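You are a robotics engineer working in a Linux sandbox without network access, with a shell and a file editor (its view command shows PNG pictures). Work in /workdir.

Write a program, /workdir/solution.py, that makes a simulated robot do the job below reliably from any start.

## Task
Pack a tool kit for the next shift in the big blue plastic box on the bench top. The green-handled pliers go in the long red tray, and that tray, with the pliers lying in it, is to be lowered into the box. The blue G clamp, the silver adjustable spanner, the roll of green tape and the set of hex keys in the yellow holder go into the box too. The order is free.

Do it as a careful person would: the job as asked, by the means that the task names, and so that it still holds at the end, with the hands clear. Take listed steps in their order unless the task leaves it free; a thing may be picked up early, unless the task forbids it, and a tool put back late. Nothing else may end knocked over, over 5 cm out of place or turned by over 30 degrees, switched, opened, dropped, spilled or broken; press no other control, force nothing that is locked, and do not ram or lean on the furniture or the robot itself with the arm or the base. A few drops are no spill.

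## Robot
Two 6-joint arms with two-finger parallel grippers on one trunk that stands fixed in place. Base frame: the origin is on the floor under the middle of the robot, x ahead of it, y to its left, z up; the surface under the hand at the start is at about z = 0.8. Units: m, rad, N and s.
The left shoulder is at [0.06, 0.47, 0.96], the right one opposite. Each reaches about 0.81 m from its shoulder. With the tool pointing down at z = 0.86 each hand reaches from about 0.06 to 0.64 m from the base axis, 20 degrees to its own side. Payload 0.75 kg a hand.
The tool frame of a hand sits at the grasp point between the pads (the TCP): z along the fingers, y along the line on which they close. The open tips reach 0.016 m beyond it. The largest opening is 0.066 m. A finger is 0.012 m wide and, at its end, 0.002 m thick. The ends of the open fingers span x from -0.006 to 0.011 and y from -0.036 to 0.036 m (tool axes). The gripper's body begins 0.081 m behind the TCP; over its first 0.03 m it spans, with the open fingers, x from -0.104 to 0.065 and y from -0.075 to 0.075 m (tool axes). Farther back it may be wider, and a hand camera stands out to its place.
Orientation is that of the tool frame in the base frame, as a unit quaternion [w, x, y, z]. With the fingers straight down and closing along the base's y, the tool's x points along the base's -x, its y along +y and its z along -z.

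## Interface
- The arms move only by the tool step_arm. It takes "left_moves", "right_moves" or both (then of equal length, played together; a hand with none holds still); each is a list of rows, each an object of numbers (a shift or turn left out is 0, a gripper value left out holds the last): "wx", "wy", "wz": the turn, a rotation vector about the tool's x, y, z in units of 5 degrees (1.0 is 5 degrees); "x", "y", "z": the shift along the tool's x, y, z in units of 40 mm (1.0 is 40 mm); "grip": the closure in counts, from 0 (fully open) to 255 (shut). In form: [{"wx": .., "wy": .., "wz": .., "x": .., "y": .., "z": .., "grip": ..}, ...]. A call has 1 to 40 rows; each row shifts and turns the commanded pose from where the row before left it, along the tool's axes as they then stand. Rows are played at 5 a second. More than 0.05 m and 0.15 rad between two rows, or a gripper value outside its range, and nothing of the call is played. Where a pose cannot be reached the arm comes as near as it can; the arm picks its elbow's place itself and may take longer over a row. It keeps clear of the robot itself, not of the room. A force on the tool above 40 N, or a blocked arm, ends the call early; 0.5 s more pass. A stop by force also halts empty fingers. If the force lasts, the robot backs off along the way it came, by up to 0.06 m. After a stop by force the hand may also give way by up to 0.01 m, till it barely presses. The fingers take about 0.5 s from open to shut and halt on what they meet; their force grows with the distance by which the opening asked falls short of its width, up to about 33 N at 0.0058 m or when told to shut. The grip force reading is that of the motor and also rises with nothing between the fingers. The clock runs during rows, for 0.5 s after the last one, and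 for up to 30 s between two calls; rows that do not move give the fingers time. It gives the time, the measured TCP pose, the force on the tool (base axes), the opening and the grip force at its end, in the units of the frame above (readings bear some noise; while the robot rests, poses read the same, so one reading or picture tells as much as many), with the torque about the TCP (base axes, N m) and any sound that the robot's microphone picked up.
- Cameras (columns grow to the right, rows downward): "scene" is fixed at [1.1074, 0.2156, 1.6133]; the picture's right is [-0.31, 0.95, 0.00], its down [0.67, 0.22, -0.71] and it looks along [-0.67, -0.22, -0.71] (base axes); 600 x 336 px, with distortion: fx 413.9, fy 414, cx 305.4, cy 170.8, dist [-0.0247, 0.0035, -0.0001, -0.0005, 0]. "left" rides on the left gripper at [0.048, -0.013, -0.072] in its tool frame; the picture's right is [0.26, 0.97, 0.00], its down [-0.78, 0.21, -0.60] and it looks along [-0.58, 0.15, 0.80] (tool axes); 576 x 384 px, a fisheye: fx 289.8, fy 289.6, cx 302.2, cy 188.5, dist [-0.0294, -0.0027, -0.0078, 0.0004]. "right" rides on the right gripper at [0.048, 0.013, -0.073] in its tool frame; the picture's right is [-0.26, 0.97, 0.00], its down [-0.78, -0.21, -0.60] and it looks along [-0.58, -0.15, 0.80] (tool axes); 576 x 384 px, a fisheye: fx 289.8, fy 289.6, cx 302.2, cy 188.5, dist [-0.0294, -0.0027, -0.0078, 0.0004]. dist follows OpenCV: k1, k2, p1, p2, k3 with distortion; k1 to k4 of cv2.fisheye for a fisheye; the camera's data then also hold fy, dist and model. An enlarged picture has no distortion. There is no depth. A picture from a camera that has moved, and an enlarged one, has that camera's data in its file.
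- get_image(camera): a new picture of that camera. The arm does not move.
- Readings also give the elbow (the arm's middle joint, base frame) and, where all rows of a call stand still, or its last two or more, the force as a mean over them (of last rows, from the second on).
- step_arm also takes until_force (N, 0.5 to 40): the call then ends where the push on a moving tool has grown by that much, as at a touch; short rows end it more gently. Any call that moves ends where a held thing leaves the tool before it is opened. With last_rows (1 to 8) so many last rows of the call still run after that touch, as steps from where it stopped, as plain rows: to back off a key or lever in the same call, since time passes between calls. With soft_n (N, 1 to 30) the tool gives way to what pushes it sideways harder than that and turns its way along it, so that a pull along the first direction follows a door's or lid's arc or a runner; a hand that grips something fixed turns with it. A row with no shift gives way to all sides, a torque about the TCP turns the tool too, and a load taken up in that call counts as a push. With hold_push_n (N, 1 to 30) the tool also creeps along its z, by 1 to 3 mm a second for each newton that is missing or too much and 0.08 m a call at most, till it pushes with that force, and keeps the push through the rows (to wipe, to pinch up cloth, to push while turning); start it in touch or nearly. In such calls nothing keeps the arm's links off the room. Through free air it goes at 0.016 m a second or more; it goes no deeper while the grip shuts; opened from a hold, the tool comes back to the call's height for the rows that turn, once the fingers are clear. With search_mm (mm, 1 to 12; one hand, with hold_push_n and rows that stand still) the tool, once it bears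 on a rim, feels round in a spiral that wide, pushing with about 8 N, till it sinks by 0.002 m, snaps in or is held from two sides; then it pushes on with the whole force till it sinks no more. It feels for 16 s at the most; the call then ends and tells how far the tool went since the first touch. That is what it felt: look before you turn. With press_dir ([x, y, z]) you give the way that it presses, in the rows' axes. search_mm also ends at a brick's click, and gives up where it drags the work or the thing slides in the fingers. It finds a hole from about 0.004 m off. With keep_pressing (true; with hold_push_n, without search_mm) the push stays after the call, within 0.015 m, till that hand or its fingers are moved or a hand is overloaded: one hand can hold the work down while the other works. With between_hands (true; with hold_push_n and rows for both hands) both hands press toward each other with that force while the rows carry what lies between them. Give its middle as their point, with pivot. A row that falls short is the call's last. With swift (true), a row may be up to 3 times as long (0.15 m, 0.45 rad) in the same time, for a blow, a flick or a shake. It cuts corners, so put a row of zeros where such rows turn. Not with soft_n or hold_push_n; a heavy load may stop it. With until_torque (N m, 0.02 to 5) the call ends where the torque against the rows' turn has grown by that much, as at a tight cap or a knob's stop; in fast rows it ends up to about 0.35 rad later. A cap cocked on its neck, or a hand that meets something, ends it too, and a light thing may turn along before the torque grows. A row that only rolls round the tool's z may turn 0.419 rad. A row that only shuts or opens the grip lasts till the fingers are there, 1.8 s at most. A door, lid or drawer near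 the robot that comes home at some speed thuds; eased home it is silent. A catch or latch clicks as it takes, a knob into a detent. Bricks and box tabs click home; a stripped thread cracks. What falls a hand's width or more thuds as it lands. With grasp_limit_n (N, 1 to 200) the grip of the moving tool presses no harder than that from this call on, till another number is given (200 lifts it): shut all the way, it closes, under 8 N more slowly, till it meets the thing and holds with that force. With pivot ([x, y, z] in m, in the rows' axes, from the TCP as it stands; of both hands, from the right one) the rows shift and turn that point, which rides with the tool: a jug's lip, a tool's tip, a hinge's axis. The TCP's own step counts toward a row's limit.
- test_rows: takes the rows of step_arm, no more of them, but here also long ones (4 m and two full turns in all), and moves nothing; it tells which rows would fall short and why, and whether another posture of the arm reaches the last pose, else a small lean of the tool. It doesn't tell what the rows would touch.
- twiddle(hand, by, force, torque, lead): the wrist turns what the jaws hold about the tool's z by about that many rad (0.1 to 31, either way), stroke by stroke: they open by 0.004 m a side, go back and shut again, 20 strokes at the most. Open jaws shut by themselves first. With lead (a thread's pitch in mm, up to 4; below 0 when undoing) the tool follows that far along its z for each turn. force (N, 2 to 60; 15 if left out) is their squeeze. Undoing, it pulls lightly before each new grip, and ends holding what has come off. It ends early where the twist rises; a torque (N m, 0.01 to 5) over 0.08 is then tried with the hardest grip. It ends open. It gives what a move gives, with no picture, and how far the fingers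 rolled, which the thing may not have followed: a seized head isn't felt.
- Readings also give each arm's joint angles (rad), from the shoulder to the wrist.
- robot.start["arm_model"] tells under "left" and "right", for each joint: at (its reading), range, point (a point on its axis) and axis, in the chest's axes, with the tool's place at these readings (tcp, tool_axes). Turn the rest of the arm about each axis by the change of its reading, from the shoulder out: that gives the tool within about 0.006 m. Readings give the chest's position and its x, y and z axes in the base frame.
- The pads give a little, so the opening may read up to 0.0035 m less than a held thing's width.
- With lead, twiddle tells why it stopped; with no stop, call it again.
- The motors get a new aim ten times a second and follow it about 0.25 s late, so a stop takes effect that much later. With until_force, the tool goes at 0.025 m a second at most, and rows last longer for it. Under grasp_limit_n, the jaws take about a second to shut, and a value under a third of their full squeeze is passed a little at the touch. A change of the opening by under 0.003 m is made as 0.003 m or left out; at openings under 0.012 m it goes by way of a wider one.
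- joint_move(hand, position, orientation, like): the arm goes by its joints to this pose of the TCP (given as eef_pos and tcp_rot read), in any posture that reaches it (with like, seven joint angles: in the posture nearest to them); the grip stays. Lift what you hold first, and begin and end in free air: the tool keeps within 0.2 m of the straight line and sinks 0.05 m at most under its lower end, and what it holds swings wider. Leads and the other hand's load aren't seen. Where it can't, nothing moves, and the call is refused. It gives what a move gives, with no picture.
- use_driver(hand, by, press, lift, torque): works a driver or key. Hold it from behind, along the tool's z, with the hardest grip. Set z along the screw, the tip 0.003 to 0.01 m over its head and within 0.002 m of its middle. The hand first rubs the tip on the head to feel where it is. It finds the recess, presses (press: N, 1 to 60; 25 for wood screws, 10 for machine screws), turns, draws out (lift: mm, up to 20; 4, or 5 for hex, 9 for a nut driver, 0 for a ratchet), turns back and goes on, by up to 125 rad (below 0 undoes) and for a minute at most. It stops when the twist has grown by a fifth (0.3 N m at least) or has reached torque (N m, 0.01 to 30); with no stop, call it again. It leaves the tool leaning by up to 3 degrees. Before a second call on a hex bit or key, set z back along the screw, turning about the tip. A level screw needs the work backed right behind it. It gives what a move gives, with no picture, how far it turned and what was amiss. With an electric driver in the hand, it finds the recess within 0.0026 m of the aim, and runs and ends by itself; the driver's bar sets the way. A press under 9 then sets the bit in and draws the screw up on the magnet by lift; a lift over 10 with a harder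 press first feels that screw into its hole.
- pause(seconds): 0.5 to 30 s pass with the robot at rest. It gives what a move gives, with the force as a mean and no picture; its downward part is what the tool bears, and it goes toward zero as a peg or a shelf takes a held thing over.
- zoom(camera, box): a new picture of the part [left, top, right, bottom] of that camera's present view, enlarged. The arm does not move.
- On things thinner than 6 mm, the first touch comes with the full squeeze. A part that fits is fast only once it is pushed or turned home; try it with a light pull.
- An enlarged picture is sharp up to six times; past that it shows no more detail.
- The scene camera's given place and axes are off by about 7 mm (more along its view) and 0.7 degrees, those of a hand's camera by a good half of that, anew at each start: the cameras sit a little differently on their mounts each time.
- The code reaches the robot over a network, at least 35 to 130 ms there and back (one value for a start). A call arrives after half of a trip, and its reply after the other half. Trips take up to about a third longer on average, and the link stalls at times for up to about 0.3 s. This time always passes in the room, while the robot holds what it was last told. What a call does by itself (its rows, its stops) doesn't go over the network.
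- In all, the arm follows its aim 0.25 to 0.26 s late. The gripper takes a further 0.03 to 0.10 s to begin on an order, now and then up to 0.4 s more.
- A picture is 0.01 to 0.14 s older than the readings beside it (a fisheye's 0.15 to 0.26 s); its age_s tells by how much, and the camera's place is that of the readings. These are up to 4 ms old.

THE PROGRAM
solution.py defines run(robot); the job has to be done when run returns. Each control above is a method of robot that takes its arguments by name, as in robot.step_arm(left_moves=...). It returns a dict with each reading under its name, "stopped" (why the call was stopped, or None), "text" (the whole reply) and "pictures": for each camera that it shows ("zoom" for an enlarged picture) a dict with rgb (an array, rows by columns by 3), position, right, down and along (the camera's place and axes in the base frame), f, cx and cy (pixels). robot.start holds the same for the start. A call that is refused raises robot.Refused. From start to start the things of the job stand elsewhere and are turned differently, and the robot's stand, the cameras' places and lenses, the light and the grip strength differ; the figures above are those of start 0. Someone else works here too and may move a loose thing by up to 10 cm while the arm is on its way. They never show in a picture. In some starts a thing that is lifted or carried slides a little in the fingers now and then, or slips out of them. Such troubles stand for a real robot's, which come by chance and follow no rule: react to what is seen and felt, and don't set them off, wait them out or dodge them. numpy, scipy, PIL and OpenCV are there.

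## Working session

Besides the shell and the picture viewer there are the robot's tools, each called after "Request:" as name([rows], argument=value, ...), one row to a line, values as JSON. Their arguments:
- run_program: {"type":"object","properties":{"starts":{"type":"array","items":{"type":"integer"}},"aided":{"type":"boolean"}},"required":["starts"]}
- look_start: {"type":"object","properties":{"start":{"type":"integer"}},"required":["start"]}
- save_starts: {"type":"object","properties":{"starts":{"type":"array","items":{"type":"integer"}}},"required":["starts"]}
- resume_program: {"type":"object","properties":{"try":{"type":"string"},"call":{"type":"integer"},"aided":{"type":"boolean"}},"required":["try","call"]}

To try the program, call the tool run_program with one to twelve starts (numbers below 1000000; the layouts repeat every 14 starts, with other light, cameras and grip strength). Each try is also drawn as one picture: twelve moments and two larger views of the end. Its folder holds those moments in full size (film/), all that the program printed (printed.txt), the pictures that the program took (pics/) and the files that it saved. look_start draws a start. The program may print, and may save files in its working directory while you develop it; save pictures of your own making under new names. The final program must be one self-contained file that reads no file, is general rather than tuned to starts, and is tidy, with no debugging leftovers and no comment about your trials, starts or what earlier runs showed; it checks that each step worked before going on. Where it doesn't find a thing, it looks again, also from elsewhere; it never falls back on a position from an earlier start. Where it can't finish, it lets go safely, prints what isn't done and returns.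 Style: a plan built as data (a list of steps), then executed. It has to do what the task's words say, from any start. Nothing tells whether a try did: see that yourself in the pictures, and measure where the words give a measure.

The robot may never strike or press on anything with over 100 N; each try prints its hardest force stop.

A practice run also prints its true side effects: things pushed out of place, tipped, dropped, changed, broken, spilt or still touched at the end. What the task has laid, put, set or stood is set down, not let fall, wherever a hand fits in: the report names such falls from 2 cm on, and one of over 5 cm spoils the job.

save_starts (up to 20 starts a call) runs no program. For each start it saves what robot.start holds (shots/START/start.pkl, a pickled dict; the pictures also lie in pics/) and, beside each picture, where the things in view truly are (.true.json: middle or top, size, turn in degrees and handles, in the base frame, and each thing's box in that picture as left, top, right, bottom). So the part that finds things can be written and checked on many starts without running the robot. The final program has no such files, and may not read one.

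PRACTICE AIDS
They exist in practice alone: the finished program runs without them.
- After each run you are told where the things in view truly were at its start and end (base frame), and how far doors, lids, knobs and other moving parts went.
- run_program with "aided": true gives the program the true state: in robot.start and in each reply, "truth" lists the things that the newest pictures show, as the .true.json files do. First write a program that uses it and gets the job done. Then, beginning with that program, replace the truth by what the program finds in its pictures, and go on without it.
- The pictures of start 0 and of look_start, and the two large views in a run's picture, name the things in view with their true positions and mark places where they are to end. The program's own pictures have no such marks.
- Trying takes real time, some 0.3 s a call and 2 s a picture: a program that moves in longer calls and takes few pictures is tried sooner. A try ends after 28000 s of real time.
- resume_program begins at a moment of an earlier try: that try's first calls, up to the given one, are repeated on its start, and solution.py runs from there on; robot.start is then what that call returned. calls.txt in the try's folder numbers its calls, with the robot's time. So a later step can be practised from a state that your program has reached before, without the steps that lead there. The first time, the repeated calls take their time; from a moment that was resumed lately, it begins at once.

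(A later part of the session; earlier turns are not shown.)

```bash
cd /workdir; ls; ls dev runs; cat dev/mk.sh; cat dev/p1.py
```

```text
dev
pics
runs
shots
solution.py
start0
dev:
__pycache__
c1.py
c2.py
c3.py
c4.py
c5.py
c6.py
c7.py
c8.py
c9.py
cams.pkl
devlog.py
err.pkl
j1.py
j2.py
j3.py
kin.py
load.py
m0.png
m1.png
m2.png
main.py
mk.sh
mont.py
p1.py
p2.py
p3.py
probe1.py
rect.py
t.png
t1.png
t1.py
t2.png
t3.png
t4.png
tile.py
v1.py
v2.py
v3.py
v4.py
v5.py
vis.py
zooms.pkl

runs:
002_start4
003_start0
003_start13
003_start4
003_start6
004_start2
006_start0
007_start0
007_start2
007_start5
008_start0
cd /workdir/dev; cat p1.py p2.py p3.py > main.py; python -c "import devlog"
cat > ../solution.py <<'X'
import sys; sys.path.insert(0,'/workdir/dev')
from devlog import run
X
"""Pack the tool kit into the blue box.

The things are found by matching their outlines in the pictures.  One Kalman
filter holds where they lie together with the errors of the scene camera and of
both arms, so every look with a hand camera also corrects that arm.  Grips and
places in the box are chosen together, for reach and for clearance.  The job is
the list PLAN at the end; each step is checked, and repeated if it did not hold.

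Poses are 4 x 4 matrices in the base frame.  The hand frame is the tool frame
turned upright: it is the identity with the fingers down, closing along y.
"""
import itertools
from dataclasses import dataclass, field, replace

import cv2
import numpy as np
from numpy.linalg import inv, norm
from scipy import ndimage
from scipy.spatial.transform import Rotation

MM = 0.001
DEG = np.pi / 180
BENCH = 0.8                                 # height of the bench top
WORK_AREA = ((0.17, 0.92), (-0.70, 0.78))   # x and y range in which things are sought
SIDES = ("left", "right")


# ---------------------------------------------------------------- geometry

def turn(vector):
    return Rotation.from_rotvec(vector).as_matrix()


def frame(rotation=np.eye(3), at=(0, 0, 0)):
    pose = np.eye(4)
    pose[:3, :3], pose[:3, 3] = rotation, at
    return pose


def shift(x=0.0, y=0.0, z=0.0):
    return frame(at=(x, y, z))


def flat(x, y, yaw, z=0.0):
    return frame(turn([0, 0, yaw]), (x, y, z))


def twist(vector):
    return frame(turn(vector[3:]), vector[:3])


def untwist(pose):
    return np.r_[pose[:3, 3], Rotation.from_matrix(pose[:3, :3]).as_rotvec()]


def apply(pose, points):
    return np.asarray(points) @ pose[:3, :3].T + pose[:3, 3]


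def yaw_of(pose):
    """The turn about the vertical that is left when the lean is taken out."""
    return np.arctan2(pose[..., 1, 0] - pose[..., 0, 1], pose[..., 0, 0] + pose[..., 1, 1])


def wrap(angle, period=2 * np.pi):
    return (angle + period / 2) % period - period / 2


def ramp(value, low, high):
    return np.clip((value - low) / (high - low), 0, 1)


def spread(*deviations):
    """The covariance of three shifts (mm) and three turns (degrees)."""
    return np.diag((np.array(deviations) * np.repeat([MM, DEG], 3)) ** 2)


def nudge(pose, by):
    """The pose shifted, and turned about its own origin, along the base's axes."""
    return frame(by[:3, :3] @ pose[:3, :3], pose[:3, 3] + by[:3, 3])


HEADINGS = np.arange(0, 360, 15) * DEG
DIRECTIONS = np.c_[np.cos(HEADINGS), np.sin(HEADINGS)]
QUARTER = len(HEADINGS) // 4


def extents(points):
    """How far the points reach toward each of the HEADINGS."""
    return (points[:, :2] @ DIRECTIONS.T).max(0)


# ---------------------------------------------------------------- shapes (convex parts, in mm)

def block(xs, ys, zs):
    return np.array(list(itertools.product(xs, ys, zs)), float)


def prism(corners, zs):
    return np.array([(x, y, z) for x, y in corners for z in zs], float)


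def rounded(length, width, radius, zs, at=(0, 0), steps=5):
    angles = np.concatenate([np.linspace(0, 90, steps) + 90 * k for k in range(4)]) * DEG
    centres = np.repeat([[1, 1], [-1, 1], [-1, -1], [1, -1]], steps, 0)
    centres = centres * [length / 2 - radius, width / 2 - radius] + at
    return prism(centres + radius * np.c_[np.cos(angles), np.sin(angles)], zs)


def drum(xs, y, z, radius):
    angles = np.arange(0, 360, 22.5) * DEG
    return np.array([(x, y + radius * np.cos(a), z + radius * np.sin(a)) for x in xs for a in angles])


def tube(nodes):
    """Parts along nodes of (x, y, z, level radius, upright radius)."""
    k = np.arange(60) + 0.5
    z, around = 1 - k / 30, k * np.pi * (3 - 5 ** 0.5)
    ball = 1.025 * np.c_[np.sqrt(1 - z * z) * np.cos(around), np.sqrt(1 - z * z) * np.sin(around), z]
    balls = [np.array(node[:3]) + ball * (node[3], node[3], node[4]) for node in nodes]
    return [np.vstack(pair) for pair in zip(balls, balls[1:])]


def bend(x, y, radius, start):
    return [(x + radius * np.cos(a), y + radius * np.sin(a)) for a in (start - np.arange(0, 91, 30)) * DEG]


def mirrored(parts):
    return [part * [1, -1, 1] for part in parts]


def both_sides(parts):
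    return parts + mirrored(parts)


def metres(parts):
    return [part * MM for part in parts]


def walk(loop, step):
    """Evenly spaced points round a closed polygon, and its direction at each."""
    sides = np.roll(loop, -1, 0) - loop
    lengths = norm(sides, axis=1) + 1e-12
    ends = np.r_[0, np.cumsum(lengths)]
    along = np.arange(min(step, ends[-1]) / 2, ends[-1], step)
    k = np.searchsorted(ends, along) - 1
    ways = sides[k] / lengths[k, None]
    return loop[k] + ways * (along - ends[k])[:, None], ways


def hull(points, seen_as=None):
    plane = points[:, :2] if seen_as is None else seen_as
    return points[cv2.convexHull(plane.astype(np.float32), returnPoints=False).ravel()]


def outline(parts, eye, step):
    """Points on the silhouette of the parts as seen from an eye above them, and its direction."""
    def cast(points):
        return (points[:, :2] - eye[:2]) / np.maximum(eye[2] - points[:, 2:], MM)

    loops = [hull(part, cast(part)) for part in parts]
    walks = [walk(loop, step) for loop in loops]
    owner = np.concatenate([np.full(len(w[0]), k) for k, w in enumerate(walks)])
    points, ways = (np.vstack(column) for column in zip(*walks))
    along = cast(points + ways * 1e-4) - cast(points)
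    along /= norm(along, axis=1, keepdims=True) + 1e-15
    outside = cast(points) + along[:, ::-1] * [1, -1] * 0.4 * MM / max(eye[2], 0.03)
    keep = np.ones(len(points), bool)
    for k, loop in enumerate(loops):
        corners = cast(loop)
        sides = np.roll(corners, -1, 0) - corners
        cross = sides[:, 0] * (outside[:, 1:] - corners[:, 1]) - sides[:, 1] * (outside[:, :1] - corners[:, 0])
        keep &= ~((cross >= 0).all(1) & (owner != k))
    return points[keep], ways[keep]


@dataclass(frozen=True)
class Grip:
    """A place to take a thing by: the pinch point and the hand's yaw in the thing's frame."""
    x: float
    y: float
    yaw: float
    width: float            # of the thing between the fingers
    opening: float          # of the fingers on the way down
    tip_height: float       # of the fingertips over what the thing lies on
    cost: float = 0.0
    pitch: float = 40.0     # largest lean about the closing line, degrees
    roll: float = 20.0      # largest lean across it, degrees


@dataclass(eq=False)
class Shape:
    """A thing as it lies in one way; its origin is under its middle."""
    colour: str
    seen: list                                      # the parts that have this colour
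    bare: list = field(default_factory=list)        # its other parts
    holes: list = field(default_factory=list)       # loops that bound the colour from within
    grips: list = field(default_factory=list)
    period: float = 2 * np.pi                       # of its symmetry about the vertical
    hollow: tuple = None                            # inner length, width and floor height

    def __post_init__(self):
        self.corners = np.vstack(self.seen + self.bare)
        self.height = self.corners[:, 2].max()
        self.extents = extents(self.corners)
        self.radius = self.extents.max()
        self.contours = {}
        self.prisms = [(extents(part), part[:, 2].max()) for part in self.seen + self.bare]

    def inset(self, points):
        """How far points lie within the inner walls of a hollow shape."""
        return (np.array(self.hollow[:2]) / 2 - np.abs(points[..., :2])).min(-1)

    def distance(self, points):
        """How near the points come to the shape, or to the walls of a hollow one."""
        along = points[:, :2] @ DIRECTIONS.T
        if self.hollow:
            return np.max([(along - self.extents).max(1), self.inset(points), points[:, 2] - self.height], 0).min()
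        return min(np.maximum((along - sides).max(1), points[:, 2] - top).min() for sides, top in self.prisms)

    def hides(self, points, eye):
        """Which points the walls of a hollow shape hide from an eye."""
        share = np.clip((self.height - points[:, 2:]) / np.maximum(eye[2] - points[:, 2:], MM), 0, 1)
        ray = points + (eye - points) * share * np.linspace(0.25, 1, 4)[:, None, None]
        blocked = (np.abs(ray[..., :2]) < self.extents[[0, QUARTER]] + 2 * MM).all(-1).any(0)
        return np.where(self.inset(points) > -2 * MM, self.inset(ray[-1]) < 0, blocked & (share[:, 0] > 0))

    def contour(self, eye, step):
        pieces = [outline(self.seen, eye, step)] + [walk(hole[::-1], step) for hole in self.holes]
        return (np.vstack(column) for column in zip(*pieces))

    def rough_contour(self, eye, step):
        """The contour for an eye near this one, kept for reuse."""
        height = 2.0 ** (np.round(2 * np.log2(eye[2])) / 2)
        key = (*(np.round(3 * eye[:2] / eye[2]) / 3 * height), height)
        if key not in self.contours:
            self.contours[key] = tuple(self.contour(np.array(key), step))
        return self.contours[key]

    def turned_over(self):
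        return replace(self, seen=mirrored(self.seen), bare=mirrored(self.bare),
                       grips=[replace(grip, y=-grip.y, yaw=-grip.yaw) for grip in self.grips])


BOX = Shape(
    "blue", metres([rounded(311, 411, 20, (115, 120)), rounded(298.5, 398.5, 14, (3, 115))]),
    period=np.pi, hollow=(0.290, 0.390, 0.005))

TRAY = Shape(
    "red", metres([rounded(229.5, 64.7, 10, (3, 24.3))]),
    period=np.pi, hollow=(0.225, 0.060, 0.003))

PLIERS = Shape(
    "green",
    metres(both_sides(tube([(x, y, 8.5, r, 1.25 * r) for x, y, r in (
        (-80, 20.5, 6.5), (-60, 21, 6.5), (-40, 21, 6.5), (-15, 18.5, 6.8), (9, 14.8, 8.2))]))),
    bare=metres(both_sides([prism([(16, 0), (16, 18), (36, 11.5), (36, 0)], (3, 14)),
                            prism([(36, 0), (36, 11.5), (68, 12), (87, 5), (87, 0)], (2, 15))])),
    grips=[Grip(0.029, 0, 0, 0.031, 0.060, 0.0035, pitch=25, roll=0),
           Grip(0.031, 0, 0, 0.030, 0.040, 0.0055, 1.0, pitch=25, roll=0)])

CLAMP = Shape(
    "violet",
    metres(tube([(x, y, 12, 10.5, 10) for x, y in
                 [(-36, -12)] + bend(-11, 14, 25, 180) + bend(62, 14, 25, 90) + [(87, -12)]])
           + [drum((-47, -25), -20.5, 12.5, 12), drum((74, 82), -20.5, 12.5, 11.5)]),
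    bare=metres([drum((-97, 18), -20.5, 12.5, 5.5), drum((18, 27), -20.5, 12.5, 11),
                 block((-92, -86), (-50, 10), (10, 16))]),
    grips=[Grip(0.012, 0.039, 0, 0.021, 0.050, 0.003, 0.3),
           Grip(-0.036, 0.006, 90 * DEG, 0.021, 0.055, 0.003, 0.3),
           Grip(0.000, -0.0205, 0, 0.011, 0.040, 0.003, 0.3)])

SPANNER = Shape(
    "steel",
    metres([rounded(125, 19, 9.4, (2.5, 7), at=(-41, 1)),
            prism([(8, -8.5), (8, 10.5), (38, 14), (44, -13)], (3.5, 9)),
            prism([(35, 6), (39.5, 21), (45.5, 25.5), (70.5, 28), (74, 0), (64, -24), (50.5, -18), (43, -13)], (4, 12)),
            prism([(70, 28), (83.5, 24.5), (95.5, 15), (103, 0), (72, 9)], (5, 11)),
            prism([(71.5, -3), (97, -13), (85.5, -24), (75.5, -27.5), (63.5, -24)], (5, 11))]),
    grips=[Grip(0.018, 0.001, 0, 0.021, 0.055, 0.001, roll=8)])

TAPE = Shape(
    "green", metres([rounded(62, 62, 31, (1, 19), steps=9)]),
    holes=metres([rounded(41, 41, 20.5, (19,), steps=9)]), period=0.0,
    grips=[Grip(0.024 * np.cos(a), 0.024 * np.sin(a), a + 90 * DEG, 0.0135, 0.038, 0.005, pitch=45, roll=10)
           for a in np.arange(0, 360, 30) * DEG])

HEX_KEYS = Shape(
    "yellow",
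    metres(both_sides([block((-51.5, 51.5), (13, 18), (2, 27.5))]) + [block((-42, 38), (-13, 13), (2, 21.5))]),
    period=np.pi, grips=[Grip(0, 0, 0, 0.036, 0.066, 0.005, roll=30)])

HEX_KEYS_ON_SIDE = Shape(
    "yellow", metres([block((-52, 52), (-14, 14), (1, 36))]),
    period=np.pi, grips=[Grip(0, 0, 0, 0.028, 0.060, 0.002, roll=20)])

SHAPES = {
    "box": [BOX],
    "tray": [TRAY],
    "pliers": [PLIERS],
    "clamp": [CLAMP, CLAMP.turned_over()],
    "spanner": [SPANNER, SPANNER.turned_over()],
    "tape": [TAPE],
    "hex keys": [HEX_KEYS, HEX_KEYS_ON_SIDE],
}

TIP = 0.016                 # the fingertips' depth under the TCP
FULL_OPENING = 0.066


def finger_wedges(opening):
    """The straight lower parts of both fingers, in the hand frame."""
    wedge = np.vstack([block((-8.0, 1.85), (0.07, 1.87), (-16,)),
                       block((-21.2,), (4.5, 30.7), (50,)), block((25.2,), (6.4, 18), (50,))])
    return both_sides([wedge * MM + [0, opening / 2, 0]])


def finger_blocks(opening):
    """Two blocks for each finger that cover all of it, in the hand frame."""
    lower = np.vstack([block((-8, 2), (0, 2), (-16,)), block((-21, 23), (3, 26), (40,))])
    knuckle = block((-31, 31), (3, 27), (38, 68))
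    return both_sides([part * MM + [0, opening / 2, 0] for part in (lower, knuckle)])


HAND_BLOCKS = metres([
    block((-20, 25), (-75, 75), (66, 86)),          # rail
    block((-33, 38), (-75, 75), (86, 112)),         # its plate
    block((-66, -33), (-28, 28), (56, 90)),         # hand camera
    block((38, 116), (-25, 25), (95, 155)),         # bracket
    block((-32, 38), (-40, 40), (112, 215))])       # wrist


# ---------------------------------------------------------------- pictures

def sample(image, pixels, outside=np.nan):
    grid = pixels.astype(np.float32).reshape(-1, pixels.shape[-2], 2)
    values = cv2.remap(image, grid[..., 0], grid[..., 1], cv2.INTER_LINEAR,
                       borderMode=cv2.BORDER_CONSTANT, borderValue=outside)
    return values.reshape(pixels.shape[:-1] + image.shape[2:])


class View:
    """One picture, white-balanced, with its lens and a mask of what it cannot show."""

    def __init__(self, picture, white=None):
        self.picture = picture
        self.f = picture["f"]
        axes = np.c_[picture["right"], picture["down"], picture["along"]]
        self.stated = frame(Rotation.from_matrix(axes).as_matrix(), picture["position"])
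        rgb = cv2.GaussianBlur(picture["rgb"].astype(np.float32), (0, 0), 0.7)
        high, low = rgb.max(2), rgb.min(2)
        grey = (high - low < 0.25 * high) & (high > 60) & (high < 240)
        if white is None:
            white = np.median(rgb[grey], 0) if grey.sum() > 2000 else np.full(3, 140.0)
        self.white = white
        self.rgb = rgb * (white.mean() / white).astype(np.float32)
        self.blind = np.zeros(high.shape, np.float32)
        if picture.get("model") == "fisheye":
            rows, columns = np.indices(high.shape)
            self.blind[np.hypot(columns - picture["cx"], rows - picture["cy"]) > 1.0 * self.f] = 1
        self.maps = {}

    def pixels(self, points):
        """Where points, given in the camera's frame, show in the picture."""
        x, y, z = np.moveaxis(points, -1, 0)
        model, k = self.picture.get("model"), self.picture.get("dist")
        if model == "fisheye":
            across = np.hypot(x, y) + 1e-12
            angle = np.minimum(np.arctan2(across, z), 1.45)
            gain = angle * np.polyval([k[3], k[2], k[1], k[0], 1], angle ** 2) / across
            u, v = x * gain, y * gain
        else:
            u, v = x / np.maximum(z, MM), y / np.maximum(z, MM)
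            if k is not None:
                r2 = np.minimum(u * u + v * v, 2)
                gain = np.polyval([k[4], k[1], k[0], 1], r2)
                u, v = (u * gain + 2 * k[2] * u * v + k[3] * (r2 + 2 * u * u),
                        v * gain + 2 * k[3] * u * v + k[2] * (r2 + 2 * v * v))
        return np.stack([self.picture["cx"] + self.f * u,
                         self.picture["cy"] + self.picture.get("fy", self.f) * v], -1)

    def cover(self, parts, pose, margin=4):
        """Mark as blind what these parts hide; pose is theirs in the camera's frame."""
        mask = np.zeros(self.blind.shape, np.uint8)
        for part in parts:
            points, _ = outline([part], inv(pose)[:3, 3], 2 * MM)
            if len(points) > 2:
                cv2.fillPoly(mask, [self.pixels(apply(pose, points)).round().astype(np.int32)], 1)
        self.blind = np.maximum(self.blind, cv2.dilate(mask, np.ones((2 * margin + 1,) * 2, np.uint8)))

    def colour(self, name):
        """How much each pixel has of the named colour; an edge of it is a step of about 1."""
        if name not in self.maps:
            r, g, b = cv2.split(self.rgb)
            high = self.rgb.max(2)
            scale = high + 15
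            rules = {
                "green": lambda: ramp((g - np.maximum(r, b)) / scale, 0.06, 0.26),
                "red": lambda: ramp((r - np.maximum(g, b)) / scale, 0.15, 0.45) * (1 - ramp(g / (r + 1), 0.55, 0.7)),
                "yellow": lambda: ramp((np.minimum(r, 1.25 * g) - b) / scale, 0.15, 0.45) * ramp(g / (r + 1), 0.5, 0.65),
                "blue": lambda: ramp((b - r) / scale, 0.10, 0.36),
                "violet": lambda: ramp((b - r) / scale, 0.10, 0.36) * 2 * ramp((b - g) / (abs(b - r) + 1), 0.52, 0.76),
                "black": lambda: 1 - ramp(high / self.white.mean(), 0.25, 0.6),
                "steel": lambda: 2 * np.log(self.rgb.min(2) + 15),
            }
            self.maps[name] = rules[name]().astype(np.float32)
        return self.maps[name]

    def edges(self, colour, pose, points, ways, reach):
        """Seek the colour's edge across a contour, up to reach pixels away.

        Gives for each point the edge's distance outward, whether one was found, whether the
        point is in view, and by how many pixels it moves outward for a shift in its own frame.
        """
        at = self.pixels(apply(pose, points))
        moves = np.stack([self.pixels(apply(pose, points + axis * 1e-5)) - at for axis in np.eye(3)], 1) / 1e-5
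        along = np.einsum("ni,nij->nj", ways, moves)
        out = along[:, ::-1] * [-1, 1] / (norm(along, axis=1, keepdims=True) + 1e-12)
        span = 2 if reach < 8 else 3
        steps = np.arange(-reach - span, reach + span + 1)
        line = at[:, None] + out[:, None] * steps[:, None]
        values = sample(self.colour(colour), line)
        values[~(sample(self.blind, line) < 0.5)] = np.nan
        count = 2 * reach + 1
        fall = sum(values[:, span - k:][:, :count] - values[:, span + k:][:, :count]
                   for k in range(1, span + 1)) / span
        in_view = np.isfinite(fall[:, reach])
        fall, steps = np.nan_to_num(fall), steps[span:-span]
        if colour == "steel":
            fall = np.maximum(fall, -0.6 * fall)
        best = np.argmax(np.minimum(fall, 1.2) * (1 - 0.5 * (steps / (reach + 1)) ** 2), 1)
        found = in_view & (fall[np.arange(len(at)), best] > 0.3)
        fine = steps[best, None] + np.arange(-3, 3.1, 0.5)
        rgb = sample(self.rgb, at[:, None] + out[:, None] * fine[..., None], 0)
        contrast = rgb[:, 1:2] - rgb[:, -2:-1]
        if colour == "steel":
            contrast = rgb[:, 4:5] - rgb[:, -5:-4]
        elif colour != "black":
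            contrast -= contrast.mean(2, keepdims=True)
        slope = ((rgb[:, :-2] - rgb[:, 2:]) * contrast).sum(2)
        slope = np.maximum(slope - 0.6 * slope.max(1, keepdims=True), 0) + 1e-9
        distance = (slope * fine[:, 1:-1]).sum(1) / slope.sum(1)
        return distance, found, in_view, np.einsum("nij,nj->ni", moves, out)


@dataclass
class Match:
    """A shape fitted into a picture."""
    pose: np.ndarray            # in the camera's frame
    noise: np.ndarray           # covariance of what the edges alone say, as a twist of that pose
    offset: np.ndarray          # the twist that they still ask for
    support: float              # share of the contour in view that lies on an edge
    in_view: float              # share of the contour that is in view

    @property
    def score(self):
        return self.support * min(self.in_view / 0.6, 1) ** 0.5


def fit(view, colour, contour, pose, covariance, reach, hidden=None, pivot=np.eye(4)):
    """Move a contour onto the picture's edges; covariance says how far it may shift and turn about pivot."""
    start, stiffness = pose, inv(covariance)
    for reach in [r for r in (40, 30, 22, 16, 11, 8, 6) if r <= reach] + [5, 4, 3, 3]:
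        eye = inv(pose)[:3, 3]
        points, ways = contour(eye, max(1.5 * MM, 3 * norm(eye) / view.f))
        distance, found, in_view, gain = view.edges(colour, pose, points, ways, reach)
        if hidden is not None:
            in_view &= ~hidden(apply(pose, points))
        found &= in_view
        gain = gain @ pivot[:3, :3]
        jacobian = np.c_[gain, np.cross(apply(inv(pivot), points), gain)]
        weight = found / (1 + (3 * distance / reach) ** 2) / 1.5 ** 2
        information, pull = jacobian.T @ (jacobian * weight[:, None]), jacobian.T @ (weight * distance)
        step = np.linalg.solve(information + stiffness, pull + stiffness @ untwist(inv(pose @ pivot) @ start @ pivot))
        pose = pose @ pivot @ twist(step) @ inv(pivot)
    slack = max(1.5, 1.2 * MM * view.f / norm(eye))
    support = (found & (np.abs(distance) < slack)).sum() / max(in_view.sum(), 1)
    noise = inv(information + np.eye(6))
    return Match(pose, noise, noise @ (pull - information @ step), support, in_view.mean())


def candidates(view, camera, shape, level, area, hidden):
    """Likely poses of a shape lying at this level, from a top view of the area."""
    cell = np.clip(shape.radius / 45, 1.5 * MM, 5 * MM)
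    height = level + shape.height / 2
    border = shape.radius + 0.1
    xs, ys = (np.arange(low - border, high + border, cell) for low, high in area)
    ground = np.stack([*np.meshgrid(xs, ys), np.full((len(ys), len(xs)), height)], -1)
    in_camera = apply(inv(camera), ground)
    pixels = view.pixels(in_camera)
    usable = sample(view.blind, pixels) < 0.5
    if hidden is not None:
        usable &= ~hidden(in_camera.reshape(-1, 3)).reshape(usable.shape)
    top = np.where(usable, sample(view.colour(shape.colour), pixels), np.float32(np.nan))
    gx, gy = (np.nan_to_num(cv2.Sobel(top, cv2.CV_32F, *order)) / 8 for order in ((1, 0), (0, 1)))
    size = np.hypot(gx, gy) + 1e-6
    gx, gy, strength = gx / size, gy / size, ramp(size, 0.02, 0.12)
    if shape.colour == "steel":
        high = view.rgb.max(2)
        grey = ((high - view.rgb.min(2) < 0.2 * high) & (high > 0.5 * view.white.mean())).astype(np.float32)
        strength *= cv2.dilate(sample(grey, pixels, 0), np.ones((3, 3)))
        gx, gy, cue = gx * gx - gy * gy, 2 * gx * gy, strength * ramp(size, 0.05, 0.4)
    else:
        cue = np.nan_to_num(top)
    edge_field = cv2.GaussianBlur(np.dstack([gx, gy]) * strength[..., None], (0, 0), 1.3)
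    cue = cv2.GaussianBlur(cue, (0, 0), shape.radius / cell / 4)
    cue -= 0.7 * cv2.blur(cue, (2 * int(1.3 * shape.radius / cell) + 1,) * 2)
    inner = (np.abs(xs - xs.mean()) < np.ptp(area[0]) / 2 + 0.04) & \
            (np.abs(ys - ys.mean()) < np.ptp(area[1]) / 2 + 0.04)[:, None]
    cue = cue * inner
    peaks = np.argwhere((cue == ndimage.maximum_filter(cue, int(shape.radius / cell))) & (cue > 0.03))
    peaks = peaks[np.argsort(-cue[tuple(peaks.T)])][:10]
    yaws = np.arange(0, shape.period, max(5 * DEG, 0.011 / shape.radius)) if shape.period else [0.0]
    half = int((shape.radius + shape.height) / cell) + 2
    window = half + int(0.85 * shape.radius / cell)
    edge_field = np.pad(edge_field, ((window, window), (window, window), (0, 0)))
    results = []
    for row, column in peaks:
        patch = edge_field[row:row + 2 * window + 1, column:column + 2 * window + 1]
        eye = camera[:3, 3] - ground[row, column]
        scored = []
        for yaw in yaws:
            lying = flat(0, 0, yaw, -shape.height / 2)
            points, ways = shape.rough_contour(apply(inv(lying), eye), 1.5 * cell)
            near, far = (apply(lying, p) for p in (points, points + ways * 1e-4))
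            near, far = (eye[:2] + (p[:, :2] - eye[:2]) * eye[2] / (eye[2] - p[:, 2:]) for p in (near, far))
            inward = np.arctan2(*(far - near).T[::-1]) + np.pi / 2
            inward *= 2 if shape.colour == "steel" else 1
            template = np.zeros((2 * half + 1, 2 * half + 1, 2), np.float32)
            u, v = np.clip((near / cell).round().astype(int) + half, 0, 2 * half).T
            template[v, u] = np.c_[np.cos(inward), np.sin(inward)] / len(u)
            _, score, _, (u, v) = cv2.minMaxLoc(cv2.matchTemplate(patch, template, cv2.TM_CCORR))
            x, y = ground[row, column, :2] + (np.array([u, v]) + half - window) * cell
            scored.append((score, flat(x, y, yaw, level)))
        results += sorted(scored, key=lambda item: -item[0])[:2]
    return [pose for score, pose in sorted(results, key=lambda item: -item[0])[:6] if score > 0.06]


def calibrate_mount(view, mount, opening):
    """The hand camera's true pose in the hand frame, from where it sees the fingers."""
    def contour(eye, _):
        points, ways = outline(finger_wedges(opening), eye, MM)
        straight = points[:, 2] < np.where(points[:, 0] < -0.004, 0.022, 0.042)
        return points[straight], ways[straight]

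    match = fit(view, "black", contour, inv(mount), spread(3.5, 3.5, 3.5, 0.25, 0.25, 0.25), 40, pivot=mount)
    return inv(match.pose), match.support
```

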